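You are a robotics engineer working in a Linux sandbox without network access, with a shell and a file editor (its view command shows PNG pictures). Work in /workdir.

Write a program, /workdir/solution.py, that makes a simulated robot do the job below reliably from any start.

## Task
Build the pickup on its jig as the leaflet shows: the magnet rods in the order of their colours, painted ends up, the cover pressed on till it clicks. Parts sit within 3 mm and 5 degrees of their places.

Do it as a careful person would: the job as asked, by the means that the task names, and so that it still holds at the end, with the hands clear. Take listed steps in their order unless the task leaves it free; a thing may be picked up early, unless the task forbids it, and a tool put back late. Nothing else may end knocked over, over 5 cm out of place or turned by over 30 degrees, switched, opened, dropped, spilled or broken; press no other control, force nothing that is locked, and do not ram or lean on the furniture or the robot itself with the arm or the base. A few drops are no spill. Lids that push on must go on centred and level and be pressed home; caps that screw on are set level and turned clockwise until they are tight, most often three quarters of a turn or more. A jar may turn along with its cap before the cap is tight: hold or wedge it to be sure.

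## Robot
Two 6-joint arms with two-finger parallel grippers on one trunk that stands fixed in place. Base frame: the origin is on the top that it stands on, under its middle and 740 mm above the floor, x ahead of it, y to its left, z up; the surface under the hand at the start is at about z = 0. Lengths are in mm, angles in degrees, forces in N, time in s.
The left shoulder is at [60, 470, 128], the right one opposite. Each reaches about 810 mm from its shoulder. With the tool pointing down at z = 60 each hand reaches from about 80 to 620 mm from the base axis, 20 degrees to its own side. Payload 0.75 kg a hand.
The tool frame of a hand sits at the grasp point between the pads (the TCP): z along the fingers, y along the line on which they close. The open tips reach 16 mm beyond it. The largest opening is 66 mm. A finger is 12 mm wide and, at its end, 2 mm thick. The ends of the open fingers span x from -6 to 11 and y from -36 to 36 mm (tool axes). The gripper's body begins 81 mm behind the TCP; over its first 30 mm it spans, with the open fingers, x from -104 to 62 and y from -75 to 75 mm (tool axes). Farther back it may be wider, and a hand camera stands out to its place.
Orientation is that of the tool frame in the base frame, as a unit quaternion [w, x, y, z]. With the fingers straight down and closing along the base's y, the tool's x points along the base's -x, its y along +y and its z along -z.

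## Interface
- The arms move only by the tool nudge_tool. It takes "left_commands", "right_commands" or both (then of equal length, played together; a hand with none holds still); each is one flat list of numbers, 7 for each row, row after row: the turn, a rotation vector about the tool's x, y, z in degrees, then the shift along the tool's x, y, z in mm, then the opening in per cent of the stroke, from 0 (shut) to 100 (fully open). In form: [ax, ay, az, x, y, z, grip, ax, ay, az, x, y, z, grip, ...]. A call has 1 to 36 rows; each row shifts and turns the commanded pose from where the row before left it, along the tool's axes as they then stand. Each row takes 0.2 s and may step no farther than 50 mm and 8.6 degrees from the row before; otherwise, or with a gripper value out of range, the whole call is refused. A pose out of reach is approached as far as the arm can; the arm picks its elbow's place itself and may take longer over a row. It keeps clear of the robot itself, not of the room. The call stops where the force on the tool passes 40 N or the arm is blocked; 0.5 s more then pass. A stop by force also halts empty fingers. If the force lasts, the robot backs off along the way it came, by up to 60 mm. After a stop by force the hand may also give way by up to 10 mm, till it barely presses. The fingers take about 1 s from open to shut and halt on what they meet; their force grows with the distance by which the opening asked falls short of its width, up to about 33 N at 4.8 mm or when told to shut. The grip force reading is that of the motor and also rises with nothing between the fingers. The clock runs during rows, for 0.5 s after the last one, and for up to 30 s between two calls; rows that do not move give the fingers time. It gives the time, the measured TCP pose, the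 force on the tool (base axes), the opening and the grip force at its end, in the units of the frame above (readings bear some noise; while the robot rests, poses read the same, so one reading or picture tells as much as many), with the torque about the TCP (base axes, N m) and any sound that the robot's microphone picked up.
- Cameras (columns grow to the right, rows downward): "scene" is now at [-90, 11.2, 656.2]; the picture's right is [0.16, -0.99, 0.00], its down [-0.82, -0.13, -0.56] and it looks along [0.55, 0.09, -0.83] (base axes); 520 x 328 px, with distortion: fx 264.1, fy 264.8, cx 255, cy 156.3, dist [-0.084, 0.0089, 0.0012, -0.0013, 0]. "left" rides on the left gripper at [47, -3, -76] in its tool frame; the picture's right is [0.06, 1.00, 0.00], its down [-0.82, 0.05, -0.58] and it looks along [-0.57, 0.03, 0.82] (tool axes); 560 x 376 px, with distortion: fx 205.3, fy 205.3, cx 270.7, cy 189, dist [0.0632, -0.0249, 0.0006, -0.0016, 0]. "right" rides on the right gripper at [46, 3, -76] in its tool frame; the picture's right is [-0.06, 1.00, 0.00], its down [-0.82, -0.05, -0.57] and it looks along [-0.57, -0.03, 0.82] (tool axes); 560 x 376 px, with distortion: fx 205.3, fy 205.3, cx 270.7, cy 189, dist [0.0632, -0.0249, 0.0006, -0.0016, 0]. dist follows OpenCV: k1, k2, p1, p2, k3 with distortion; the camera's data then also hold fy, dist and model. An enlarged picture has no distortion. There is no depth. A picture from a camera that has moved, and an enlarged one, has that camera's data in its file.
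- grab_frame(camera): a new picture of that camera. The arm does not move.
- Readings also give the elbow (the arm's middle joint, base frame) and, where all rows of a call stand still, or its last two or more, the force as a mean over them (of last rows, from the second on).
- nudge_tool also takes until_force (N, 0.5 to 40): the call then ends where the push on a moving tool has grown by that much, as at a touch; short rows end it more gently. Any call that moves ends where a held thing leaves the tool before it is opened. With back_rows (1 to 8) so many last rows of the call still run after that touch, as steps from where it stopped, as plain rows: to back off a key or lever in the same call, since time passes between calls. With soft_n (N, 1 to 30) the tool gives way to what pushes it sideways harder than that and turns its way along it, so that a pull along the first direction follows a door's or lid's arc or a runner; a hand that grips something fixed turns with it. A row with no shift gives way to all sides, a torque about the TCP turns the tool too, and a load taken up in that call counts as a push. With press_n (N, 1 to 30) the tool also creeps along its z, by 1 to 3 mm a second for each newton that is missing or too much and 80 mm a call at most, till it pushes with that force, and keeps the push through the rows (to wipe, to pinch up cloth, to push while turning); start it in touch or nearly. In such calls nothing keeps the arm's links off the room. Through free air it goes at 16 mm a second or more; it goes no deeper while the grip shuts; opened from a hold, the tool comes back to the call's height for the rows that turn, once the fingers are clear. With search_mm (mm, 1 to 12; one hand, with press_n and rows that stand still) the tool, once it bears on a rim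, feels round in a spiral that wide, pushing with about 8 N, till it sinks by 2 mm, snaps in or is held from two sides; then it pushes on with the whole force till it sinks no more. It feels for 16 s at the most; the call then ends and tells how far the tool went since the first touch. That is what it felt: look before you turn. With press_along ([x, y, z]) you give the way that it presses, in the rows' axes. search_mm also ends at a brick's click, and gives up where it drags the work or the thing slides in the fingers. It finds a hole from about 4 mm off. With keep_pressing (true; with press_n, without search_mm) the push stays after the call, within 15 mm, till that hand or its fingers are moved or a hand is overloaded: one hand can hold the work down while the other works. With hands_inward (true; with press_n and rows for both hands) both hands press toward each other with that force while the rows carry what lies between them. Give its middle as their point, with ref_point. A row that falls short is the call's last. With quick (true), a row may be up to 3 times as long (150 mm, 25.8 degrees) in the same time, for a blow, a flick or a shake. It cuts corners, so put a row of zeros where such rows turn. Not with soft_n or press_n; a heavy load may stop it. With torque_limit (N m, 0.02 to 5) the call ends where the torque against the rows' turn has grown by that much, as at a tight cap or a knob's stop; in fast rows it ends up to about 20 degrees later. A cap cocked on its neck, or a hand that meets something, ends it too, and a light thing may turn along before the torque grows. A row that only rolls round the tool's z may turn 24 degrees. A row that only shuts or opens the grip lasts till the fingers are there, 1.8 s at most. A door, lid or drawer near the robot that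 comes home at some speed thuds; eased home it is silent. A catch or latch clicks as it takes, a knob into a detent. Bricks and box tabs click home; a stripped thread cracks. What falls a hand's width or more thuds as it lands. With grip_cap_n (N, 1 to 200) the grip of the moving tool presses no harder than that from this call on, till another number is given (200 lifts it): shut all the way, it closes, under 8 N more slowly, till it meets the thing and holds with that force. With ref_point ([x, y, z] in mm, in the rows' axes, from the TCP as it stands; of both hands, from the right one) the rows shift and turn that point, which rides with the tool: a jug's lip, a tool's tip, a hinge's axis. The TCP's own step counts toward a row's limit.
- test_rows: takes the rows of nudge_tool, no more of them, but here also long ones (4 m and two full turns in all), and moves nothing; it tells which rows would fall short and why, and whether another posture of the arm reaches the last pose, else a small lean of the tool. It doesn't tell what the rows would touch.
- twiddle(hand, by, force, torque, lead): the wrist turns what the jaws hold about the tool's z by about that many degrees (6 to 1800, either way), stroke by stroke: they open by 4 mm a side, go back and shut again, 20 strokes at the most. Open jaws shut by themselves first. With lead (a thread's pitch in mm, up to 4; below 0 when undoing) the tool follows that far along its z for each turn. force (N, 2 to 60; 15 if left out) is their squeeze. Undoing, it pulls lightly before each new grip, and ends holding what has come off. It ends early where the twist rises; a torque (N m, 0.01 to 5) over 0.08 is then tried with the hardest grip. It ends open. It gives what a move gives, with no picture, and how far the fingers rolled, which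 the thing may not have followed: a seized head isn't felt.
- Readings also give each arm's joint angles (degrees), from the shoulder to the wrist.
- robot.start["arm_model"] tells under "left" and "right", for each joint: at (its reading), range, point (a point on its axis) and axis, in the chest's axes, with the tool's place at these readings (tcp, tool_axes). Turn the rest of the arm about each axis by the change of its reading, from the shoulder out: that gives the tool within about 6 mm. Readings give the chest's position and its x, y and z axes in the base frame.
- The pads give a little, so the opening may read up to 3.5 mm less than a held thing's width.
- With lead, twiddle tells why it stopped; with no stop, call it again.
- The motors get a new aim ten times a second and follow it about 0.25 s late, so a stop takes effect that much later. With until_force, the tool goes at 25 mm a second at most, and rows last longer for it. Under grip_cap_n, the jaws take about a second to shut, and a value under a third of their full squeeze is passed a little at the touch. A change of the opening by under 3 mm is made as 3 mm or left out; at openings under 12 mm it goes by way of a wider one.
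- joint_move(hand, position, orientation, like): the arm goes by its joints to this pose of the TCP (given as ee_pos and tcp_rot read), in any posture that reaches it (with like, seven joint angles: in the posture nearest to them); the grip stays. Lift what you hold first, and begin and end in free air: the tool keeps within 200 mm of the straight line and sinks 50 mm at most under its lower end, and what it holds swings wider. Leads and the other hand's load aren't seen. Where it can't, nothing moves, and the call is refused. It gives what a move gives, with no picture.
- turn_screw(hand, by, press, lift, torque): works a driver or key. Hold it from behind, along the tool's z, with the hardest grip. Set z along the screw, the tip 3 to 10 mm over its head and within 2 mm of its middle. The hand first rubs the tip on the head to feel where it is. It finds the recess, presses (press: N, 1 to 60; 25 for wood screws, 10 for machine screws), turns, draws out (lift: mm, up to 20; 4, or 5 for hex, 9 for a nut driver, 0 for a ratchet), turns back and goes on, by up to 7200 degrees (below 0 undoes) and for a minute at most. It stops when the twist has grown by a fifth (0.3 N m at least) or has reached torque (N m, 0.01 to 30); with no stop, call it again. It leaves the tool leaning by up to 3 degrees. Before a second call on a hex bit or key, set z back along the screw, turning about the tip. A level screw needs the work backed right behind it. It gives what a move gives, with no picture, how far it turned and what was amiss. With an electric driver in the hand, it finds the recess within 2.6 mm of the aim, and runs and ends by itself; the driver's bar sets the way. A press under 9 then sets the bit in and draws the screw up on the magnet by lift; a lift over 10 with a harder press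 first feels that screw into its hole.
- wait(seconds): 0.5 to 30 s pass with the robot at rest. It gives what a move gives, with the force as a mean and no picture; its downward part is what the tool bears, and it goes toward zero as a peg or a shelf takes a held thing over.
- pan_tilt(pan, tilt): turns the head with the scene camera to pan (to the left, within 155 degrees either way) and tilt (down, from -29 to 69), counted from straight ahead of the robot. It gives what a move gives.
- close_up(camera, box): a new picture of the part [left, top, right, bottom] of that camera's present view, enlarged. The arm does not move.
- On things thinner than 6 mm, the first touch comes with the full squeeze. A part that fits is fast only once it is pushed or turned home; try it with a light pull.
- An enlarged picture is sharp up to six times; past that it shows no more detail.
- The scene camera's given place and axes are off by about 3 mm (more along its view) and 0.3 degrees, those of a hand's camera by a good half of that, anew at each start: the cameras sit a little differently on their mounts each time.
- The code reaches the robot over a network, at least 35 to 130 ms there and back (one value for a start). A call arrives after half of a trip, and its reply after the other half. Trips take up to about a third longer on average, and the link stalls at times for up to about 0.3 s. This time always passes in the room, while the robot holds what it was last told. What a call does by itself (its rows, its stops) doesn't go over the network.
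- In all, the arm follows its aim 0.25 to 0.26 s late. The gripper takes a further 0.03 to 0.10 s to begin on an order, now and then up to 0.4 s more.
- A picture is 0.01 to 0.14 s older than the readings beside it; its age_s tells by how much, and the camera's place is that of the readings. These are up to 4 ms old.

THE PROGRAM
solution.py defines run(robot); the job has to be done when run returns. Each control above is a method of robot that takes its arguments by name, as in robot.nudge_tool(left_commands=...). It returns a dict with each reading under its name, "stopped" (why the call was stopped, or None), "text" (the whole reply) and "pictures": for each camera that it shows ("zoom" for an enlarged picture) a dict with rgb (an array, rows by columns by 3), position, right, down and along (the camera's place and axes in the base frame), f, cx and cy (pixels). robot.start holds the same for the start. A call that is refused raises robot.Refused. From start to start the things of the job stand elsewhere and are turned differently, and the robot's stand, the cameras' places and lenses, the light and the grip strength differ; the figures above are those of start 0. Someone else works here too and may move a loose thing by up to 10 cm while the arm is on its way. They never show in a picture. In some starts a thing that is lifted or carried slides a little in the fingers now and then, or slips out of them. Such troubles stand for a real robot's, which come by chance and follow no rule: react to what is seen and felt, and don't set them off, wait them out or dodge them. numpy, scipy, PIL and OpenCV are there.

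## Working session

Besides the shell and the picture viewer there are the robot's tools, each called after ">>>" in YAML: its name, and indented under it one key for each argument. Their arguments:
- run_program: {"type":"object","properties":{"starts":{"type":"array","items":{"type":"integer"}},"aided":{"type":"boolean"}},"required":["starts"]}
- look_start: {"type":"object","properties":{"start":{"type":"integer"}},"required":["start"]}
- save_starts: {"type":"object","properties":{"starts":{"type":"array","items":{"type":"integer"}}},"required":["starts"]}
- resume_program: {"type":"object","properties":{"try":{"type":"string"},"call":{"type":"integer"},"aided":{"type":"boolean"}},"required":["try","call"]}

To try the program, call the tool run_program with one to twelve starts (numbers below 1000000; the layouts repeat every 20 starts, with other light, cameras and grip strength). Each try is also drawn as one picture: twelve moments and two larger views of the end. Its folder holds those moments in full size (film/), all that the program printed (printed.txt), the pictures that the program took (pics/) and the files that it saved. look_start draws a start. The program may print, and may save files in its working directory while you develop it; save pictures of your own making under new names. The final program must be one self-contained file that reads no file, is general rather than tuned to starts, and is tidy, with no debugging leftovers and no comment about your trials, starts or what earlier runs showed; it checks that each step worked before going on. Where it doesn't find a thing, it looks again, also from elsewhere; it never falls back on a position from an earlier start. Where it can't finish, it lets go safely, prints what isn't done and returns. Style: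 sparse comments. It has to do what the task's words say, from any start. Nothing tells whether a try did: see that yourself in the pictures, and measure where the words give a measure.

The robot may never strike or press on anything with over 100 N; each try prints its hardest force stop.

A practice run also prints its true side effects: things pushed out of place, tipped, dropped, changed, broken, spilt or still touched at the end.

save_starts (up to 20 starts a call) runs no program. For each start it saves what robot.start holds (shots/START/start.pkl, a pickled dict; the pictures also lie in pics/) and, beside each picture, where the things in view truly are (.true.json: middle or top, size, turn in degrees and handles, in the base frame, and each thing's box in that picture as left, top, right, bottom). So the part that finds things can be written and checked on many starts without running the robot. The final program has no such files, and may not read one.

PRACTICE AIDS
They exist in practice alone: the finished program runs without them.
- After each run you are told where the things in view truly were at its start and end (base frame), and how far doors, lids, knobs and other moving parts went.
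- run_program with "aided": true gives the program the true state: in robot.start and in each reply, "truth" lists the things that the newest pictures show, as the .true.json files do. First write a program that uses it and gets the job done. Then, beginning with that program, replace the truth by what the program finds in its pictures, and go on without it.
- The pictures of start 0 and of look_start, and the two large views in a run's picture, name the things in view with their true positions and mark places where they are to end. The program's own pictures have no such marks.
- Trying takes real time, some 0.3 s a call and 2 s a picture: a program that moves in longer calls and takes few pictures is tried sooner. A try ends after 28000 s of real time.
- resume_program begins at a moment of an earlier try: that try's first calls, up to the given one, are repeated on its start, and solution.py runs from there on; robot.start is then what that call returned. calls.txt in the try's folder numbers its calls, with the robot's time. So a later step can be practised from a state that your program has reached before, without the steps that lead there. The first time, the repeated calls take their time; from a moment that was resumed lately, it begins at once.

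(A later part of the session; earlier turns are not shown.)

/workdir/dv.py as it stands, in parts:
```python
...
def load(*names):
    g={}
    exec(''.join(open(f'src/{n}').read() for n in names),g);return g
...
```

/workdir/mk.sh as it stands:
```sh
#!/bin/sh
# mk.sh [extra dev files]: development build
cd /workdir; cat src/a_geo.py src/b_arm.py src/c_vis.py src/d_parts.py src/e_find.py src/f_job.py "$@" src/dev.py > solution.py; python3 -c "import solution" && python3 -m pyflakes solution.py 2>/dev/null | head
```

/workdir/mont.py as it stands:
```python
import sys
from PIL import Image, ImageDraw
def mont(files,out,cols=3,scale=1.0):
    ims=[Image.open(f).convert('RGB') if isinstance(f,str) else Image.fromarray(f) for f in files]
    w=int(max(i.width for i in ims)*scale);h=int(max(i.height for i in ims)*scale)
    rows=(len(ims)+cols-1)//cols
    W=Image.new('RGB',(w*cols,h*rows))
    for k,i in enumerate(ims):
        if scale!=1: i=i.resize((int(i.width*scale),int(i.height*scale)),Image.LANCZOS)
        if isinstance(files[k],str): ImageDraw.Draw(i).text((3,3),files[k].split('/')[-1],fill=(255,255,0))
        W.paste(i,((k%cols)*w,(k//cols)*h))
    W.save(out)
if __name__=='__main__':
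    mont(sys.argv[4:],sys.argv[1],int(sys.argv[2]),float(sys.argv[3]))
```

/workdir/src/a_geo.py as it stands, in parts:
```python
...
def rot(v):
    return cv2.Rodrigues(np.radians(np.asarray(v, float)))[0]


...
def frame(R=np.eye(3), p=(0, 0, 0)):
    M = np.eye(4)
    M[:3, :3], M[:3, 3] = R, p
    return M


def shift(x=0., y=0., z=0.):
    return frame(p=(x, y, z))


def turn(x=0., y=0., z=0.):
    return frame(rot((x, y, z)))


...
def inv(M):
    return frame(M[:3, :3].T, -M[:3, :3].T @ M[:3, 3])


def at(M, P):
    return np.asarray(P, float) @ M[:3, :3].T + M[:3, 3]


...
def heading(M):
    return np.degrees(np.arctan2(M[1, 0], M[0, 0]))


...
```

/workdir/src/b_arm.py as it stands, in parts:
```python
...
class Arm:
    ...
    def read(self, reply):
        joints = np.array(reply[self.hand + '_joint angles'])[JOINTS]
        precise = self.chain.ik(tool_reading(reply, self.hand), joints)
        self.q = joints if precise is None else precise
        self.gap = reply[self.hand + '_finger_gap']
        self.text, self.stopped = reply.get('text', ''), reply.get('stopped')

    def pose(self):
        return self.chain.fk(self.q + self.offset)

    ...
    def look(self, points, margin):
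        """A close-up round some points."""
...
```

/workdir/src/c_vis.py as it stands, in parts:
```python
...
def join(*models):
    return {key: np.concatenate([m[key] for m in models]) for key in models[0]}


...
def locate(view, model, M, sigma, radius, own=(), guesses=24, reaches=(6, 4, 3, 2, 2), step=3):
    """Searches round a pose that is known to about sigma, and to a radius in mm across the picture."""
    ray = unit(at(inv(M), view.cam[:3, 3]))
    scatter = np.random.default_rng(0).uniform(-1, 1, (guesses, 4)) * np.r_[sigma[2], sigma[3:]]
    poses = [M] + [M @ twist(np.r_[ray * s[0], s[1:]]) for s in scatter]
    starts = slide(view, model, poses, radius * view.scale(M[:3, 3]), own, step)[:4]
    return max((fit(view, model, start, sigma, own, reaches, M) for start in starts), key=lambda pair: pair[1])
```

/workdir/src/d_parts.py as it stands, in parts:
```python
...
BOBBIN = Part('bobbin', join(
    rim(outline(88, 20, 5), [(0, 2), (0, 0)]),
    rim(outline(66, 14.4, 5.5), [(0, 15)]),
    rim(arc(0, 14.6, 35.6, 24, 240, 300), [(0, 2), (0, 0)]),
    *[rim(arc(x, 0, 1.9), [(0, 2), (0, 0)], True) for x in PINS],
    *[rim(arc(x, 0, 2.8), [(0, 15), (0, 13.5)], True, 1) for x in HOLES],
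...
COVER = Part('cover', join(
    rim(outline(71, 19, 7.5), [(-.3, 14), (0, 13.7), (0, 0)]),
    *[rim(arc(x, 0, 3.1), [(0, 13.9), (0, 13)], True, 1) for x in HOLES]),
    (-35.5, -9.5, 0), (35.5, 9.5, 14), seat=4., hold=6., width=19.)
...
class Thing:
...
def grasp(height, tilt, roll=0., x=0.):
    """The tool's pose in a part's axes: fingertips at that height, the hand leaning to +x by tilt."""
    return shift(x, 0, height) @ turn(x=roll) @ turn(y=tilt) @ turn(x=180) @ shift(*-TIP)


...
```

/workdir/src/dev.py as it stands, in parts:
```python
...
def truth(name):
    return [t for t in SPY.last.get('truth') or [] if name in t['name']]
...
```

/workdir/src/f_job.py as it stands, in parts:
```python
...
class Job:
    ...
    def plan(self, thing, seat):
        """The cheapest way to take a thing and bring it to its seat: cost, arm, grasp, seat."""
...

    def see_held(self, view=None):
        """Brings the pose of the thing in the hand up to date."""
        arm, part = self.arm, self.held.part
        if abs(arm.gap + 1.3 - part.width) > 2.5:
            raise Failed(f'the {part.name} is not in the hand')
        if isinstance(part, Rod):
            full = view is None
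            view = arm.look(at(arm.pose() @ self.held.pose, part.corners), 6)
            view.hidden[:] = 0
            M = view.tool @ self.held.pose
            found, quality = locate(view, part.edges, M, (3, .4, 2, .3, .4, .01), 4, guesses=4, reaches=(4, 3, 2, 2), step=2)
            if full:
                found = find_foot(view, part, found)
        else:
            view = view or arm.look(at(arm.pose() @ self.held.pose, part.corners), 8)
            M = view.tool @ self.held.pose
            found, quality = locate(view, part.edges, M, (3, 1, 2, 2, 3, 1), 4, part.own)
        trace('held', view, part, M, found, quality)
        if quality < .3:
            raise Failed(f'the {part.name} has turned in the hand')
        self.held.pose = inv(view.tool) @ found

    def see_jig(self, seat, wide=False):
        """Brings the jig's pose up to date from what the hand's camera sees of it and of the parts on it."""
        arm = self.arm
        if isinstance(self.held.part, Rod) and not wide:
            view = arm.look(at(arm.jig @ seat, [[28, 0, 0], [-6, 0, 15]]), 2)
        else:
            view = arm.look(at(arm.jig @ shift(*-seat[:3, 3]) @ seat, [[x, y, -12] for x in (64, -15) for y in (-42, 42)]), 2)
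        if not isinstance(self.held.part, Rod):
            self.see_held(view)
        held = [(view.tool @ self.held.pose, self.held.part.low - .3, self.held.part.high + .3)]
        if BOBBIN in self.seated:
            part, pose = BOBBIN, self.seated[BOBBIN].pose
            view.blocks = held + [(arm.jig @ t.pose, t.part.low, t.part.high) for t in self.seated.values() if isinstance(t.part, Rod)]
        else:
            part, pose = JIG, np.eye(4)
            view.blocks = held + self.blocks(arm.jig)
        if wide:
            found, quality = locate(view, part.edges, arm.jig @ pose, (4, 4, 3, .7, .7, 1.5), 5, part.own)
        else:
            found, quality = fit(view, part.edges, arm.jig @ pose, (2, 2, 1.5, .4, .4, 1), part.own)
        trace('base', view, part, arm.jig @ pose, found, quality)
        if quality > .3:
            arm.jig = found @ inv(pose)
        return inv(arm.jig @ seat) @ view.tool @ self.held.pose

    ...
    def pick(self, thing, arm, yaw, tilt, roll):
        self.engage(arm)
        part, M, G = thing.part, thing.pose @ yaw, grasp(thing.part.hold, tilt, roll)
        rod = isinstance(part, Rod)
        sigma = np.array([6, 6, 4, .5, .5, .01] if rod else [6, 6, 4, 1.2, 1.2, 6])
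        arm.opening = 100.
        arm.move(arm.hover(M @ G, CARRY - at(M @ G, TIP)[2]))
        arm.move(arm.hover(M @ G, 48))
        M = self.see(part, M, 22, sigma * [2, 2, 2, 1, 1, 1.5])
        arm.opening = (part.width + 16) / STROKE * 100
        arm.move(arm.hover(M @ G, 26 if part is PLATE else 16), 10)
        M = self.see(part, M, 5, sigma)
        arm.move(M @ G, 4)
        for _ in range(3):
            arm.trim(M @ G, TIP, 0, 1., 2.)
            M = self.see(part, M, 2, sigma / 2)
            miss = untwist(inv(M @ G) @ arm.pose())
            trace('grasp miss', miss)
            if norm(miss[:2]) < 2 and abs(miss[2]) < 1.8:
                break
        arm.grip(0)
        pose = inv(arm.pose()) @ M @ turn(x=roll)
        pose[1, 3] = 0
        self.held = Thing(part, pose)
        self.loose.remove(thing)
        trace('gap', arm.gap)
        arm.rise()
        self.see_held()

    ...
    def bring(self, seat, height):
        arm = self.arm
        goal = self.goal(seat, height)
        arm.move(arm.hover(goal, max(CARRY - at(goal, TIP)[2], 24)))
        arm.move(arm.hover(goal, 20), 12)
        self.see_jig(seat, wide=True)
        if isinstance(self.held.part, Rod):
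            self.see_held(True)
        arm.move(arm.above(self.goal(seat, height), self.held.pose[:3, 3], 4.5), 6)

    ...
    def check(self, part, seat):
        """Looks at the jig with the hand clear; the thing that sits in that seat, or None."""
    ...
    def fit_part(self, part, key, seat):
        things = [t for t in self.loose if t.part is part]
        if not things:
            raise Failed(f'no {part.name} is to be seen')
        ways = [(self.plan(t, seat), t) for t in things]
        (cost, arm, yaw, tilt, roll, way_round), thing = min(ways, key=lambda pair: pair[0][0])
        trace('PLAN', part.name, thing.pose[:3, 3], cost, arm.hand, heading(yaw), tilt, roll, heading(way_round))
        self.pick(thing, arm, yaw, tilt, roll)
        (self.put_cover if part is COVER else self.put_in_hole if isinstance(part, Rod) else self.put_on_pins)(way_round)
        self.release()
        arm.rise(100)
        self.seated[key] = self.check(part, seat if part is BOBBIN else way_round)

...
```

```bash
cd /workdir; python3 - <<'E'
s=open('src/f_job.py').read()
s=s.replace('''        part, M, G = thing.part, thing.pose @ yaw, grasp(thing.part.hold, tilt, roll)
        rod = isinstance(part, Rod)
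''','''        part, M, G = thing.part, thing.pose, grasp(thing.part.hold, tilt, roll)
        M, G = (M, yaw @ G) if part is BOBBIN else (M @ yaw, G)
        rod = isinstance(part, Rod)
''')
s=s.replace('''        pose = inv(arm.pose()) @ M @ turn(x=roll)
        pose[1, 3] = 0
        self.held = Thing(part, pose)
''','''        pose = inv(arm.pose()) @ M
        squared = rot(np.degrees(np.cross(pose[:3, 1], [0, np.sign(pose[1, 1]), 0])))
        self.held = Thing(part, frame(squared @ pose[:3, :3], pose[:3, 3] * [1, 0, 1]))
''')
s=s.replace('''        if isinstance(self.held.part, Rod) and not wide:
            view = arm.look(at(arm.jig @ seat, [[28, 0, 0], [-6, 0, 15]]), 2)
        else:
            view = arm.look(at(arm.jig @ shift(*-seat[:3, 3]) @ seat, [[x, y, -12] for x in (64, -15) for y in (-42, 42)]), 2)
''','''        near = np.sign(arm.pose()[:3, 0] @ arm.jig[:3, 0])
        if isinstance(self.held.part, Rod):
            view = arm.look(at(arm.jig, seat[:3, 3] + [[28 * near, 0, 0], [-6 * near, 0, 15]]), 14 if wide else 2)
        else:
            view = arm.look(at(arm.jig, [[x * near, y, -12] for x in (64, -15) for y in (-42, 42)]), 2)
''')
s=s.replace('''        (self.put_cover if part is COVER else self.put_in_hole if isinstance(part, Rod) else self.put_on_pins)(way_round)
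''','''        seat = seat if part is BOBBIN else way_round
        (self.put_cover if part is COVER else self.put_in_hole if isinstance(part, Rod) else self.put_on_pins)(seat)
''').replace("self.check(part, seat if part is BOBBIN else way_round)","self.check(part, seat)").replace("self.see_held(True)","self.see_held(full=False)")
s=s.replace("def see_held(self, view=None):","def see_held(self, view=None, full=True):").replace("            full = view is None\n","")
s=s.replace('''            found, quality = locate(view, part.edges, M, (3, .4, 2, .3, .4, .01), 4, guesses=4, reaches=(4, 3, 2, 2), step=2)
''','''            found, quality = locate(view, part.edges, M, (3, .4, 2, .2, .2, .01), 4, guesses=4, reaches=(4, 3, 2, 2), step=2)
''')
open('src/f_job.py','w').write(s)
E
./mk.sh src/x_aided.py; cat > plt.py <<'E'
from dv import *
import time,solution as S
class R:
    t=0
    def __init__(s,k):
        s.start=pickle.load(open(f'shots/{k}/start.pkl','rb'));s.last=dict(truth=json.load(open(glob.glob(f'runs/00[45]_start{k}')[0]+'/truth.json')))
    def pan_tilt(s,**k):pass
    def grab_frame(s,**k):pass
S.say=lambda *a:None
for k in range(20):
    j=S.Job(R(k));j.survey();out=[];t0=time.time()
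    for t in j.loose:
        try:
            c,a,yaw,tilt,roll,seat=j.plan(t,S.shift(0,0,t.part.seat))
            if c>7.5 or roll or tilt not in(12,4): out.append(f"{t.part.name[:3]}{t.pose[:2,3].round().astype(int)} {a.hand[0]} c{c:.0f} t{tilt} r{roll} s{round(S.heading(seat))}")
        except S.Failed as e: out.append('FAIL '+t.part.name)
    print(k,len(j.loose),'%.0fs'%(time.time()-t0),'; '.join(out))
E
python3 plt.py
```

```text
0 9 23s 
1 9 23s 
2 9 22s 
3 9 24s 
4 9 22s 
5 9 24s 
6 9 23s 
7 9 18s 
8 9 27s 
9 9 24s 
10 9 20s 
11 9 21s 
12 9 27s 
13 9 22s 
14 8 19s 
15 9 31s 
16 9 25s 
17 9 25s 
18 9 20s 
19 9 22s 
```

>>> run_program:
  starts: [12,15,19,7,0,3]
  aided: true

```text
start 12: the program ran to its end; ended at 143 s after 104 calls; force stops 0; side effects: none; picture: runs/015_start12/film.png
truly, at the start (base frame, mm): copper base plate middle [130.0, 160.0, 19.0], turned -90.0 degrees; wound bobbin middle [301.0, 49.0, 17.0], turned -152.0 degrees; short magnet rod middle [250.0, -232.0, 18.0], turned -71.0 degrees; medium magnet rod middle [180.0, -95.0, 19.0], turned 110.0 degrees; long magnet rod middle [200.0, -130.0, 20.0], turned -90.0 degrees; white pickup cover middle [295.0, 131.0, 16.0], turned 127.0 degrees; pickup leaflet middle [464.0, -2.0, 133.0], turned -89.0 degrees; pickup jig middle [175.0, -10.0, 26.0], turned -90.0 degrees; brown parts board middle [195.0, -10.0, 9.0], turned -90.0 degrees
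truly, at the end (base frame, mm): copper base plate middle [175.0, -10.0, 36.0], turned -90.0 degrees; wound bobbin middle [170.0, -10.0, 45.0], turned -90.0 degrees; short magnet rod middle [175.0, 15.0, 46.0], turned -30.0 degrees; medium magnet rod middle [180.0, -95.0, 19.0], turned 110.0 degrees; long magnet rod middle [140.0, -226.0, 20.0], turned -90.0 degrees; long magnet rod middle [200.0, -130.0, 20.0], turned -90.0 degrees; short magnet rod middle [152.0, -152.0, 18.0], turned 152.0 degrees; white pickup cover middle [295.0, 131.0, 16.0], turned 127.0 degrees; pickup leaflet middle [464.0, -2.0, 133.0], turned -89.0 degrees; brown parts board middle [195.0, -10.0, 9.0], turned -90.0 degrees; pickup jig middle [175.0, -10.0, 26.0], turned -90.0 degrees
Not done: red rod

start 15: the program ran to its end; ended at 129 s after 86 calls; force stops 0; side effects: none; picture: runs/015_start15/film.png
truly, at the start (base frame, mm): copper base plate middle [230.0, 160.0, 19.0], turned -90.0 degrees; wound bobbin middle [407.0, 0.0, 17.0], turned -144.0 degrees; short magnet rod middle [398.0, -80.0, 18.0], turned 14.0 degrees; medium magnet rod middle [377.0, -250.0, 19.0], turned 34.0 degrees; long magnet rod middle [240.0, -226.0, 20.0], turned -90.0 degrees; long magnet rod middle [300.0, -130.0, 20.0], turned -90.0 degrees; medium magnet rod middle [232.0, -266.0, 19.0], turned 152.0 degrees; white pickup cover middle [385.0, 84.0, 16.0], turned -19.0 degrees; pickup jig middle [275.0, -10.0, 26.0], turned -90.0 degrees; brown parts board middle [295.0, -10.0, 9.0], turned -90.0 degrees; pickup leaflet middle [560.0, -10.0, 133.0], turned -90.0 degrees
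truly, at the end (base frame, mm): copper base plate middle [275.0, -10.0, 36.0], turned -90.0 degrees; wound bobbin middle [257.0, -11.0, 39.0], turned -90.0 degrees; short magnet rod middle [398.0, -80.0, 18.0], turned 14.0 degrees; medium magnet rod middle [377.0, -250.0, 19.0], turned 34.0 degrees; long magnet rod middle [240.0, -226.0, 20.0], turned -90.0 degrees; long magnet rod middle [300.0, -130.0, 20.0], turned -90.0 degrees; short magnet rod middle [157.0, -171.0, 9.0], turned 146.0 degrees; medium magnet rod middle [232.0, -266.0, 19.0], turned 152.0 degrees; white pickup cover middle [385.0, 84.0, 16.0], turned -19.0 degrees; pickup jig middle [275.0, -10.0, 26.0], turned -90.0 degrees; brown parts board middle [295.0, -10.0, 9.0], turned -90.0 degrees; pickup leaflet middle [560.0, -10.0, 133.0], turned -90.0 degrees
Not done: bobbin

start 19: the program ran to its end; ended at 220 s after 146 calls; force stops 0; side effects: none; picture: runs/015_start19/film.png
truly, at the start (base frame, mm): copper base plate middle [130.0, 160.0, 19.0], turned -90.0 degrees; wound bobbin middle [261.0, 46.0, 17.0], turned -89.0 degrees; short magnet rod middle [241.0, -127.0, 18.0], turned 51.0 degrees; medium magnet rod middle [155.0, 96.0, 19.0], turned 36.0 degrees; long magnet rod middle [200.0, -130.0, 20.0], turned -90.0 degrees; white pickup cover middle [256.0, -63.0, 16.0], turned 66.0 degrees; pickup leaflet middle [454.0, 27.0, 133.0], turned -88.0 degrees; pickup jig middle [175.0, -10.0, 26.0], turned -90.0 degrees; brown parts board middle [195.0, -10.0, 9.0], turned -90.0 degrees
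truly, at the end (base frame, mm): copper base plate middle [156.0, -16.0, 24.0], turned -90.0 degrees; wound bobbin middle [167.0, -20.0, 47.0], turned -93.0 degrees; short magnet rod middle [192.0, 18.0, 26.0], turned 17.0 degrees; medium magnet rod middle [155.0, 96.0, 19.0], turned 36.0 degrees; long magnet rod middle [140.0, -226.0, 20.0], turned -90.0 degrees; long magnet rod middle [200.0, -130.0, 20.0], turned -90.0 degrees; short magnet rod middle [97.0, 1.0, 18.0], turned -47.0 degrees; white pickup cover middle [256.0, -63.0, 16.0], turned 66.0 degrees; pickup leaflet middle [454.0, 27.0, 133.0], turned -88.0 degrees; pickup jig middle [175.0, -11.0, 26.0], turned -90.0 degrees; brown parts board middle [195.0, -10.0, 9.0], turned -90.0 degrees
Not done: red rod

start 7: the program ran to its end; ended at 145 s after 117 calls; force stops 0; side effects: none; picture: runs/015_start7/film.png
truly, at the start (base frame, mm): copper base plate middle [130.0, 210.0, 19.0], turned -90.0 degrees; wound bobbin middle [315.0, 6.0, 17.0], turned -61.0 degrees; long magnet rod middle [200.0, -80.0, 20.0], turned -90.0 degrees; white pickup cover middle [332.0, 258.0, 14.0], turned -106.0 degrees; pickup leaflet middle [460.0, 40.0, 133.0], turned -90.0 degrees
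truly, at the end (base frame, mm): copper base plate middle [175.0, 40.0, 36.0], turned -90.0 degrees; wound bobbin middle [170.0, 40.0, 45.0], turned -90.0 degrees; medium magnet rod middle [113.0, 23.0, 19.0], turned -95.0 degrees; long magnet rod middle [140.0, -176.0, 20.0], turned -90.0 degrees; long magnet rod middle [200.0, -80.0, 20.0], turned -90.0 degrees; short magnet rod middle [175.0, 65.0, 46.0], turned -166.0 degrees; medium magnet rod middle [138.0, -203.0, 19.0], turned 99.0 degrees; white pickup cover middle [332.0, 258.0, 14.0], turned -106.0 degrees; pickup leaflet middle [460.0, 40.0, 133.0], turned -90.0 degrees; pickup jig middle [175.0, 40.0, 26.0], turned -90.0 degrees; brown parts board middle [195.0, 40.0, 9.0], turned -90.0 degrees
Not done: red rod

start 0: the program ran to its end; ended at 134 s after 98 calls; force stops 0; side effects: none; picture: runs/015_start0/film.png
truly, at the start (base frame, mm): copper base plate middle [230.0, 210.0, 19.0], turned -90.0 degrees; wound bobbin middle [309.0, 248.0, 17.0], turned 111.0 degrees; medium magnet rod middle [216.0, 93.0, 19.0], turned 142.0 degrees; long magnet rod middle [240.0, -176.0, 20.0], turned -90.0 degrees; long magnet rod middle [300.0, -80.0, 20.0], turned -90.0 degrees; short magnet rod middle [195.0, 75.0, 18.0], turned 113.0 degrees; medium magnet rod middle [269.0, -249.0, 10.0], turned -146.0 degrees; white pickup cover middle [413.0, 196.0, 16.0], turned 135.0 degrees; pickup jig middle [275.0, 40.0, 26.0], turned -90.0 degrees; brown parts board middle [295.0, 40.0, 9.0], turned -90.0 degrees; pickup leaflet middle [560.0, 40.0, 133.0], turned -90.0 degrees
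truly, at the end (base frame, mm): copper base plate middle [275.0, 41.0, 36.0], turned -90.0 degrees; wound bobbin middle [270.0, 41.0, 45.0], turned -90.0 degrees; medium magnet rod middle [216.0, 93.0, 19.0], turned 142.0 degrees; long magnet rod middle [240.0, -176.0, 20.0], turned -90.0 degrees; long magnet rod middle [300.0, -80.0, 20.0], turned -90.0 degrees; short magnet rod middle [275.0, 67.0, 46.0], turned 80.0 degrees; medium magnet rod middle [269.0, -249.0, 10.0], turned -146.0 degrees; white pickup cover middle [413.0, 196.0, 16.0], turned 135.0 degrees; pickup jig middle [275.0, 40.0, 26.0], turned -90.0 degrees; brown parts board middle [295.0, 40.0, 9.0], turned -90.0 degrees; pickup leaflet middle [560.0, 40.0, 133.0], turned -90.0 degrees
Not done: red rod

start 3: the program ran to its end; ended at 201 s after 142 calls; force stops 0; side effects: none; picture: runs/015_start3/film.png
truly, at the start (base frame, mm): copper base plate middle [130.0, 210.0, 19.0], turned -90.0 degrees; wound bobbin middle [274.0, 241.0, 17.0], turned -172.0 degrees; short magnet rod middle [255.0, -151.0, 18.0], turned -19.0 degrees; long magnet rod middle [200.0, -80.0, 20.0], turned -90.0 degrees; short magnet rod middle [180.0, -130.0, 18.0], turned 99.0 degrees; white pickup cover middle [296.0, 160.0, 16.0], turned -132.0 degrees; pickup leaflet middle [454.0, 102.0, 133.0], turned -89.0 degrees; brown parts board middle [195.0, 40.0, 9.0], turned -90.0 degrees; pickup jig middle [175.0, 40.0, 26.0], turned -90.0 degrees
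truly, at the end (base frame, mm): copper base plate middle [175.0, 40.0, 36.0], turned -90.0 degrees; wound bobbin middle [170.0, 40.0, 45.0], turned -90.0 degrees; short magnet rod middle [175.0, 24.0, 46.0], turned 8.0 degrees; medium magnet rod middle [76.0, -86.0, 19.0], turned -71.0 degrees; long magnet rod middle [140.0, -176.0, 20.0], turned -90.0 degrees; long magnet rod middle [200.0, -80.0, 20.0], turned -90.0 degrees; white pickup cover middle [296.0, 160.0, 16.0], turned -132.0 degrees; pickup leaflet middle [454.0, 102.0, 133.0], turned -89.0 degrees; pickup jig middle [175.0, 40.0, 26.0], turned -90.0 degrees; brown parts board middle [195.0, 40.0, 9.0], turned -90.0 degrees
Not done: yellow rod
```

```bash
cd /workdir; for s in 12 15 19 7 0 3; do echo == $s; grep -E "PLAN|PINS|PECK|SEARCH|FAILED|!!|Error" runs/015_start$s/say.txt | cut -c1-260; done
```

```text
== 12
[4 5s] PLAN plate [128.33 160.24  18.  ] 4.51 left 180.0 12 0 180.0
[33 43s] PINS plate [ 0.44 -0.15  1.01  0.38 -1.51  0.01]
[37 49s] PLAN bobbin [301.92  44.39   9.  ] 5.23 left 180.0 12 0 180.0
[57 77s] PINS bobbin [-0.1  -0.08  0.28 -0.13  0.59  0.15]
[61 83s] PLAN red rod [ 248.33 -231.76    9.  ] 4.38 right -60.0 12 0 0.0
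[92 130s] PECK red rod [ 0.63 -0.3  -4.95]
[97 135s] FAILED no red rod is to be seen
[100 140s] FAILED no red rod is to be seen
[102 142s] FAILED no red rod is to be seen
== 15
[4 4s] PLAN plate [230.61 161.7   18.  ] 4.86 left 180.0 12 0 180.0
[34 45s] PINS plate [ 0.06  0.09  1.29  0.38 -1.88 -0.08]
[38 51s] PLAN bobbin [410.84  -2.75   9.  ] 7.18 right 0.0 12 0 0.0
[66 96s]    !! nudge_tool stopped in row 3 (right hand): the held thing left the tool; the commanded pose is now the measured one stopped in row 3 (right hand): the held thing left the tool; the commanded pose is now the measured one
[66 96s] FAILED the right arm was stopped (stopped in row 3 (right hand): the held thing left the tool; the commanded pose is now the measured one)
[72 104s] PLAN bobbin [263.39 -10.25  23.  ] 6.55 left 180.0 12 0 180.0
[75 110s] FAILED the bobbin is not where it was
[79 116s] PLAN bobbin [259.3   -4.87  23.  ] 9.4 right 0.0 12 0 0.0
[82 122s] FAILED the bobbin is not where it was
== 19
[4 4s] PLAN plate [133.61 160.26  18.  ] 4.52 left 180.0 12 0 180.0
[31 41s] PINS plate [ 0.36  0.03  2.21 -0.23 -1.79  0.07]
[35 46s] PLAN bobbin [270.11  46.35   9.  ] 5.07 left 180.0 12 0 180.0
[56 73s] PINS bobbin [ 2.53  0.17  1.29  0.07 -0.87 -0.12]
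[60 78s] PLAN red rod [ 244.61 -126.74    9.  ] 5.24 right -165.0 12 0 0.0
[90 122s] PECK red rod [-1.96 -2.06 -0.32]
[91 133s]    !! nudge_tool stopped in row 2 (right hand): it sank and bears again, or is held from two sides; the commanded pose is now the measured one the right tool went since the first touch: [1.7, -1.5, -6.3] | stopped in row 2 (right hand): it sank and b
[93 133s] SEARCH [-5.3   0.08 -6.63]
[101 144s] PECK red rod [ 0.26 -2.38 -0.56]
[102 155s]    !! nudge_tool stopped in row 2 (right hand): it sank and bears again, or is held from two sides; the commanded pose is now the measured one the right tool went since the first touch: [2.7, 3.9, -16.0] | stopped in row 2 (right hand): it sank and 
[103 155s] FAILED the red rod has turned in the hand
[110 166s] PLAN red rod [193.25  13.95  22.  ] 6.09 left 90.0 12 0 180.0
[113 172s] FAILED the red rod is not where it was
[117 178s] PLAN red rod [191.81  18.05  22.  ] 9.05 left 90.0 12 0 180.0
[141 213s] FAILED the red rod is not in the hand
== 7
[4 4s] PLAN plate [130.06 210.74  18.  ] 4.02 left 180.0 12 0 180.0
[39 45s] PINS plate [ 0.51  0.21  2.57  0.39 -1.46  0.12]
[43 50s] PLAN bobbin [319.87   9.4    9.  ] 5.63 left 180.0 12 0 180.0
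[68 82s] PINS bobbin [-0.12 -0.17  0.31 -0.35  0.96 -0.08]
[72 87s] FAILED no red rod is to be seen
[75 92s] PLAN red rod [86.5  10.92  9.  ] 7.16 right 75.0 4 0 0.0
[105 132s] PECK red rod [ 0.28 -0.01 -5.87]
[110 138s] FAILED no red rod is to be seen
[113 143s] FAILED no red rod is to be seen
[115 144s] FAILED no red rod is to be seen
== 0
[4 5s] PLAN plate [228.56 208.44  18.  ] 4.45 left 180.0 12 0 180.0
[33 43s] PINS plate [-0.08  0.05  0.78  0.58 -1.26  0.4 ]
[37 49s] PLAN bobbin [302.43 244.47   9.  ] 4.06 left 0.0 12 0 0.0
[58 82s] PINS bobbin [-0.29 -0.26  1.35 -0.43  1.58  0.06]
[62 88s] PLAN red rod [193.56  73.44   9.  ] 4.53 left 0.0 12 0 180.0
[86 122s] PECK red rod [ 0.03  0.31 -5.29]
[91 127s] FAILED no red rod is to be seen
[94 132s] FAILED no red rod is to be seen
[96 133s] FAILED no red rod is to be seen
== 3
[4 4s] PLAN plate [130.61 211.7   18.  ] 4.02 left 180.0 12 0 180.0
[34 43s] PINS plate [-0.06 -0.45  1.    0.02 -1.49 -0.03]
[38 48s] PLAN bobbin [275.38 237.25   9.  ] 3.5 left 180.0 12 0 180.0
[56 77s] PINS bobbin [ 0.3   0.35  1.47 -0.45  1.94 -0.02]
[60 83s] PLAN red rod [ 180.61 -128.3     9.  ] 4.96 right 150.0 12 0 0.0
[94 135s] PECK red rod [-0.33 -0.35 -8.16]
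[99 142s] PLAN red rod [ 255.61 -149.3     9.  ] 4.1 right -105.0 12 0 0.0
[126 179s] PECK red rod [-2.41 -0.51 -0.12]
[127 188s]    !! nudge_tool stopped in row 2 (right hand): it sank and bears again, or is held from two sides; the commanded pose is now the measured one the right tool went since the first touch: [0.5, -5.0, -11.2] | stopped in row 2 (right hand): it sank and
[129 188s] SEARCH [  0.52   0.01 -10.56]
[135 194s] FAILED no yellow rod is to be seen
[138 199s] FAILED no yellow rod is to be seen
[140 200s] FAILED no yellow rod is to be seen
```

```bash
cd /workdir; grep -v trim runs/015_start19/say.txt | sed -n '2,46p' | cut -c1-170; echo; grep -v trim runs/015_start15/say.txt | sed -n '/PLAN bobbin/,$p' | head -24| cut -c1-170; python3 - <<'E'
import pickle
for s,name,rng in ((19,'plate',range(20,62)),(15,'bobbin',range(55,70))):
    L=pickle.load(open(f'runs/015_start{s}/log.pkl','rb'))
    last=None
    for e in L:
        if e['kind']=='call' and e['n'] in rng:
            for t in e['reply'].get('truth') or []:
                if name in t['name'] and (t['centre'],t['tilt'])!=last: print(s,e['n'],e['name'],t['centre'],t['yaw'],t['tilt']);last=(t['centre'],t['tilt'])
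E
```

```text
[4 4s] PLAN plate [133.61 160.26  18.  ] 4.52 left 180.0 12 0 180.0
[6 9s] fingers [-1.49  0.03  1.65  0.01  0.    0.02] 0.84
[7 9s] jig jig [-6.04 -3.25  0.43 -1.4   1.04 -1.08] 0.81
[7 9s] offset [ 0.46  0.13  0.07 -1.22 -1.53  1.72  0.49 -0.07 -0.09] 0.69
[9 11s] jig jig [ 0.65 -0.93  0.4   0.46  0.05 -0.07] 0.8
[9 11s] offset [ 0.16  0.01  0.28 -0.72 -1.56  1.32  0.18  0.65 -0.07] 1.14
[11 14s] jig jig [-0.44  0.77  0.04 -0.65  0.23 -0.  ] 0.83
[11 14s] offset [ 0.25 -0.18  0.58 -0.83 -1.78  1.41  0.12  1.29 -0.09] 1.34
[14 18s] see plate [ 1.35  0.03 -1.68  0.1   0.65 -0.81] 0.77
[16 20s] see plate [ 0.4  -0.15  0.39  0.16 -0.1  -0.08] 0.85
[19 24s] see plate [ 0.05  0.04  0.27 -0.   -0.07 -0.05] 0.76
[19 24s] grasp miss [ 0.45 -0.98 -0.54  0.13 -0.09  0.06]
[20 26s] gap 18.9
[23 30s] held plate [ 0.05  0.02  0.4  -0.1   0.37 -0.22] 0.81
[26 34s] held plate [-1.16 -0.06 -0.7   0.07  0.58 -0.17] 0.69
[26 34s] base jig [-0.07  0.01  0.27  0.06 -0.28 -0.02] 0.99
[28 36s] held plate [ 0.29 -0.13  0.68 -0.01 -0.65 -0.01] 0.71
[28 36s] base jig [-0.15  0.    0.25  0.01 -0.04 -0.02] 0.99
[31 41s] held plate [ 0.69  0.16  1.17 -0.53 -0.5   0.18] 0.75
[31 41s] base jig [-0.37  0.09 -0.11  0.02 -0.02  0.04] 0.88
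[31 41s] PINS plate [ 0.36  0.03  2.21 -0.23 -1.79  0.07]
[35 46s] check jig [ 0.82 -0.15 -0.45 -0.26  0.37  0.04] 0.91
[35 46s] check plate [ 0.26  0.03 -0.44  0.04  0.31  0.  ] 0.82
[35 46s] PLAN bobbin [270.11  46.35   9.  ] 5.07 left 180.0 12 0 180.0
[38 50s] see bobbin [-1.58 -0.59 -0.23 -0.07 -0.19 -2.21] 0.74
[40 52s] see bobbin [-0.24 -0.02 -0.03  0.02 -0.04 -0.04] 0.71
[44 56s] see bobbin [-0.12  0.36  0.18  0.08  0.08  0.04] 0.75
[44 56s] grasp miss [ 0.89 -0.99 -0.    0.3   0.23  0.21]
[45 58s] gap 13.3
[48 62s] held bobbin [ 0.22  0.03 -2.52 -0.16  1.51 -0.07] 0.68
[51 66s] held bobbin [ 0.06  0.06  0.48 -0.14 -0.99  0.08] 0.81
[51 66s] base jig [-2.75 -0.02 -0.22  0.01 -0.03 -0.01] 0.78
[53 68s] held bobbin [ 0.08 -0.02 -0.01 -0.03 -0.41 -0.02] 0.78
[53 68s] base jig [ 0.32 -0.15  0.04  0.02 -0.02 -0.03] 0.84
[56 73s] held bobbin [ 0.04 -0.01 -0.08  0.12 -0.16  0.03] 0.72
[56 73s] base jig [-0.11  0.08  0.22 -0.02  0.04  0.04] 0.86
[56 73s] PINS bobbin [ 2.53  0.17  1.29  0.07 -0.87 -0.12]
[60 78s] check jig [ 3.13  0.11 -0.34 -0.02  0.16  0.03] 0.91
[60 78s] check bobbin [-0.36  0.14 -0.03 -0.22 -0.09 -0.23] 0.73
[60 78s] PLAN red rod [ 244.61 -126.74    9.  ] 5.24 right -165.0 12 0 0.0
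[63 90s] fingers [ 0.91 -1.12  1.24 -0.03  0.   -0.  ] 1.0
[64 90s] jig jig [-4.91 -3.32 -3.04  1.41  0.94  1.58] 0.65
[64 90s] offset [-1.1  -0.01 -0.72  0.99  1.86  0.33 -0.32 -0.41 -0.01] 0.75
[66 93s] jig jig [ 0.53 -1.4  -0.01  0.92 -0.76  0.21] 0.76
[66 93s] offset [-1.56  0.04 -0.65  1.79  1.64 -0.29 -0.37  0.19 -0.03] 1.04

[38 51s] PLAN bobbin [410.84  -2.75   9.  ] 7.18 right 0.0 12 0 0.0
[41 59s] fingers [-0.17  0.35 -1.63 -0.02  0.01  0.01] 1.0
[42 59s] jig jig [14.97 10.13 -2.79  2.91  1.37  2.35] 0.46
[44 62s] jig jig [14.77  4.34 -8.58  2.51 -0.68  2.84] 0.41
[46 66s] jig jig [11.9  10.85 -3.14  3.16 -4.63  2.65] 0.68
[46 66s] offset [-0.77 -1.03  1.29  4.75 -2.81  0.74  0.53  1.2   0.03] 1.9
[48 68s] jig jig [-0.43 -0.56 -0.7   0.29 -0.51  0.01] 0.73
[48 68s] offset [-0.97 -1.08  1.37  5.11 -3.    0.46  0.73  1.95  0.01] 2.04
[50 70s] jig jig [-0.79 -0.49 -0.05  0.37 -0.25  0.08] 0.78
[50 70s] offset [-1.08 -1.03  1.29  5.25 -2.98  0.32  0.96  2.35  0.02] 2.1
[53 75s] see bobbin [-4.49 -3.68  0.84 -0.15  0.14  2.06] 0.76
[55 77s] see bobbin [ 0.25 -0.24  0.25 -0.14  0.06 -0.05] 0.78
[60 84s] see bobbin [ 0.28  0.18 -0.04  0.19 -0.    0.04] 0.74
[60 84s] grasp miss [-0.31  1.01  0.32 -0.35  0.18  0.06]
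[61 86s] gap 13.2
[64 90s] held bobbin [ 0.74 -0.   -3.43 -0.45 -2.12  0.05] 0.68
[66 96s]    !! nudge_tool stopped in row 3 (right hand): the held thing left the tool; the commanded pose is now the measured one stopped in row 3 (right hand): the held 
[66 96s] FAILED the right arm was stopped (stopped in row 3 (right hand): the held thing left the tool; the commanded pose is now the measured one)
[72 104s] TILTED {'name': 'wound bobbin', 'centre': [257.0, -11.0, 39.0], 'size': [88.0, 30.0, 15.0], 'yaw': -90.0, 'tilt': 46, 'foot_top_z': [23.0, 55.0]}
[72 104s] SURVEY [('bobbin', 263.0, -10.0, 23.0), ('red rod', 399.0, -79.0, 9.0), ('yellow rod', 378.0, -249.0, 9.0), ('blue rod', 241.0, -225.0, 9.0), ('blue rod', 301.0
[72 104s] PLAN bobbin [263.39 -10.25  23.  ] 6.55 left 180.0 12 0 180.0
[75 110s] see bobbin [ 5.88 -8.5   2.91  0.81 -0.22  0.41] 0.26
[75 110s] FAILED the bobbin is not where it was
[79 116s] TILTED {'name': 'wound bobbin', 'centre': [257.0, -11.0, 39.0], 'size': [88.0, 30.0, 15.0], 'yaw': -90.0, 'tilt': 46, 'foot_top_z': [23.0, 55.0]}
19 20 nudge_tool [130.0, 160.0, 19.0] -90.0 0
19 21 nudge_tool [131.0, 157.0, 39.0] -90.0 0
19 22 nudge_tool [130.0, 161.0, 90.0] -90.0 0
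19 23 close_up [129.0, 161.0, 90.0] -90.0 0
19 24 nudge_tool [174.0, -9.0, 86.0] -90.0 1
19 25 nudge_tool [174.0, -8.0, 62.0] -90.0 1
19 27 nudge_tool [175.0, -11.0, 49.0] -89.0 1
19 29 nudge_tool [175.0, -10.0, 49.0] -89.0 1
19 30 nudge_tool [175.0, -10.0, 38.0] -90.0 2
19 32 nudge_tool [175.0, -10.0, 36.0] -90.0 0
15 55 close_up [407.0, 0.0, 17.0] -144.0 0
15 62 nudge_tool [406.0, 2.0, 37.0] -144.0 0
15 63 nudge_tool [406.0, 0.0, 85.0] -144.0 2
15 65 nudge_tool [267.0, -10.0, 76.0] -90.0 3
15 66 nudge_tool [257.0, -11.0, 39.0] -90.0 46
```

```bash
cd /workdir; sed -n '/^\[8[3-9] /,/^\[105 /p' runs/015_start19/say.txt | cut -c1-330; python3 - <<'E'
import pickle
L=pickle.load(open(f'runs/015_start19/log.pkl','rb'))
for e in L:
    if e['kind']=='call' and 88<e['n']<106 and e['name']=='nudge_tool':
        print(e['n'],e['reply']['right_contact_force'],[(t['name'][:5],*[int(x) for x in t['centre']],t['tilt']) for t in e['reply'].get('truth') or [] if any(k in t['name'] for k in('plate','bobbin','short'))])
E
d=runs/015_start19; python3 mont.py /tmp/m1.png 4 .8 $(ls $d/o008[3-9]* $d/o009* $d/o010[0-4]*)
```

```text
[83 114s] held red rod [ 0.02 -0.03 -0.05  0.   -0.01  0.  ] 0.55
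[85 116s] base bobbin [-0.06 -0.38  0.4   0.15 -0.12  0.15] 0.68
[85 116s] trim [0.25 2.08] 3.15 -0.11
[86 117s] trim [-1.77 -0.07] 3.49 -0.35
[87 118s] trim [-1.19 -0.57] 3.52 -0.51
[88 119s] trim [0.09 0.28] 4.15 -0.46
[90 122s] base bobbin [-0.17 -0.24  0.1   0.12 -0.13 -0.03] 0.73
[90 122s] PECK red rod [-1.96 -2.06 -0.32]
[91 133s]    !! nudge_tool stopped in row 2 (right hand): it sank and bears again, or is held from two sides; the commanded pose is now the measured one the right tool went since the first touch: [1.7, -1.5, -6.3] | stopped in row 2 (right hand): it sank and bears again, or is held from two sides; the commanded pose is now the m
[92 133s] held red rod [-1.11  0.03 -0.35 -0.   -0.    0.  ] 0.48
[93 133s] base bobbin [ 0.58  0.29 -0.37 -0.05 -0.25  0.46] 0.59
[93 133s] SEARCH [-5.3   0.08 -6.63]
[95 135s] base bobbin [ 0.25 -0.34  0.21 -0.02  0.01 -0.64] 0.09
[95 135s] trim [-0.47 -0.92] 15.5 -0.37
[96 136s] trim [-1.8  -0.44] 11.7 -0.59
[97 137s] trim [ 0.08 -0.23] 9.65 -0.55
[98 139s] trim [-0.84 -1.05] 9.74 -0.47
[101 144s] base bobbin [ 0.09 -0.27  0.12  0.04  0.02 -0.74] 0.15
[101 144s] PECK red rod [ 0.26 -2.38 -0.56]
[102 155s]    !! nudge_tool stopped in row 2 (right hand): it sank and bears again, or is held from two sides; the commanded pose is now the measured one the right tool went since the first touch: [2.7, 3.9, -16.0] | stopped in row 2 (right hand): it sank and bears again, or is held from two sides; the commanded pose is now the 
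[103 155s] held red rod [-2.98 -0.04  1.64  0.   -0.01 -0.  ] 0.16
[103 155s] FAILED the red rod has turned in the hand
[110 166s] TILTED {'name': 'short magnet rod', 'centre': [192.0, 19.0, 26.0], 'size': [5.0, 5.0, 18.0], 'yaw': 17.0, 'tilt': 90, 'foot_top_z': [22.0, 29.0]}
[110 166s] SURVEY [('plate', 157.0, -21.0, 23.0), ('red rod', 193.0, 14.0, 22.0), ('yellow rod', 156.0, 91.0, 9.0), ('blue rod', 201.0, -135.0, 9.0), ('cover', 257.0, -68.0, 9.0)]
[110 166s] PLAN red rod [193.25  13.95  22.  ] 6.09 left 90.0 12 0 180.0
[113 172s] see red rod [14.64 -3.17 -5.75 -0.02  0.02  0.  ] 0.36
[113 172s] FAILED the red rod is not where it was
[117 178s] TILTED {'name': 'short magnet rod', 'centre': [192.0, 19.0, 26.0], 'size': [5.0, 5.0, 18.0], 'yaw': 17.0, 'tilt': 90, 'foot_top_z': [22.0, 29.0]}
[117 178s] SURVEY [('plate', 156.0, -17.0, 23.0), ('red rod', 192.0, 18.0, 22.0), ('yellow rod', 155.0, 95.0, 9.0), ('blue rod', 200.0, -131.0, 9.0), ('cover', 256.0, -64.0, 9.0)]
[117 178s] PLAN red rod [191.81  18.05  22.  ] 9.05 left 90.0 12 0 180.0
[120 186s] see red rod [11.62 -3.52 -3.06  0.   -0.02 -0.  ] 0.48
[122 188s] see red rod [ 3.61 -0.36  1.48  0.01  0.01  0.  ] 0.43
[123 190s] trim [-0.63  0.53] 12.26 -0.12
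[124 191s] trim [-0.68  0.64] 12.12 -0.0
[125 193s] trim [-0.79  0.71] 12.09 -0.46
[126 194s] trim [-0.88  0.84] 12.06 -0.36
[128 196s] see red rod [ 0.14 -0.09  0.18  0.    0.   -0.  ] 0.41
[128 196s] grasp miss [ -5.06   0.35 -11.24   0.57  -0.96  -0.68]
[128 196s] trim [-0.53  0.55] 11.9 -0.63
[129 197s] trim [-0.88  1.08] 11.73 -0.67
[130 198s] trim [-0.86  1.16] 11.71 -0.82
[131 200s] trim [-0.86  1.23] 11.69 -0.83
[133 201s] see red rod [-0.56  0.11 -0.21  0.01 -0.   -0.  ] 0.43
[133 201s] grasp miss [ -5.     0.46 -11.12   0.65  -0.59  -1.15]
[133 201s] trim [-0.54  0.41] 11.8 -1.09
[134 203s] trim [-0.69  0.54] 12.01 -1.04
[135 204s] trim [-0.67  0.72] 11.76 -1.29
[136 205s] trim [-0.78  0.91] 11.71 -0.44
[138 207s] see red rod [-0.59 -0.18 -0.84  0.01  0.01  0.  ] 0.43
[138 207s] grasp miss [ -4.61   0.38 -12.13   1.03  -0.21  -0.61]
[139 209s] gap 0.0
[141 213s] FAILED the red rod is not in the hand
[146 220s] TILTED {'name': 'short magnet rod', 'centre': [192.0, 18.0, 26.0], 'size': [5.0, 5.0, 18.0], 'yaw': 17.0, 'tilt': 90, 'foot_top_z': [22.0, 29.0]}
[146 220s] SURVEY [('plate', 155.0, -15.0, 23.0), ('red rod', 191.0, 19.0, 22.0), ('yellow rod', 154.0, 97.0, 9.0), ('blue rod', 199.0, -129.0, 9.0), ('cover', 255.0, -62.0, 9.0)]
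89 [0.6, -0.9, 3.4] [('coppe', 175, -10, 36, 0), ('wound', 170, -10, 45, 0), ('short', 173, 18, 61, 1)]
91 [0.1, 1.3, 1.1] [('coppe', 175, -10, 36, 0), ('wound', 170, -10, 44, 0), ('short', 175, 17, 56, 17)]
94 [0.3, -3.6, -2.1] [('coppe', 176, -12, 58, 3), ('wound', 171, -12, 66, 3), ('short', 176, 15, 78, 17)]
96 [0.6, -2.5, -1.7] [('coppe', 176, -14, 55, 3), ('wound', 170, -13, 63, 3), ('short', 175, 14, 75, 18)]
97 [-0.7, -1.2, -4.0] [('coppe', 173, -14, 53, 2), ('wound', 168, -14, 61, 2), ('short', 173, 14, 72, 18)]
98 [1.5, 0.2, -2.4] [('coppe', 159, -16, 30, 41), ('wound', 169, -13, 61, 3), ('short', 174, 15, 73, 18)]
99 [2.6, 5.1, -1.9] [('coppe', 159, -16, 30, 41), ('wound', 168, -15, 61, 2), ('short', 173, 14, 73, 18)]
100 [0.5, -0.6, -2.8] [('coppe', 159, -16, 30, 41), ('wound', 167, -16, 51, 3), ('short', 173, 12, 62, 20)]
102 [0.8, 1.8, 0.2] [('coppe', 156, -16, 24, 0), ('wound', 168, -19, 47, 6), ('short', 177, 20, 46, 41)]
104 [1.2, 1.8, -0.2] [('coppe', 156, -16, 24, 0), ('wound', 167, -20, 47, 7), ('short', 192, 19, 26, 90)]
105 [-1.8, -4.5, -2.4] [('coppe', 156, -16, 24, 0), ('wound', 167, -20, 47, 7), ('short', 192, 19, 26, 90)]
```

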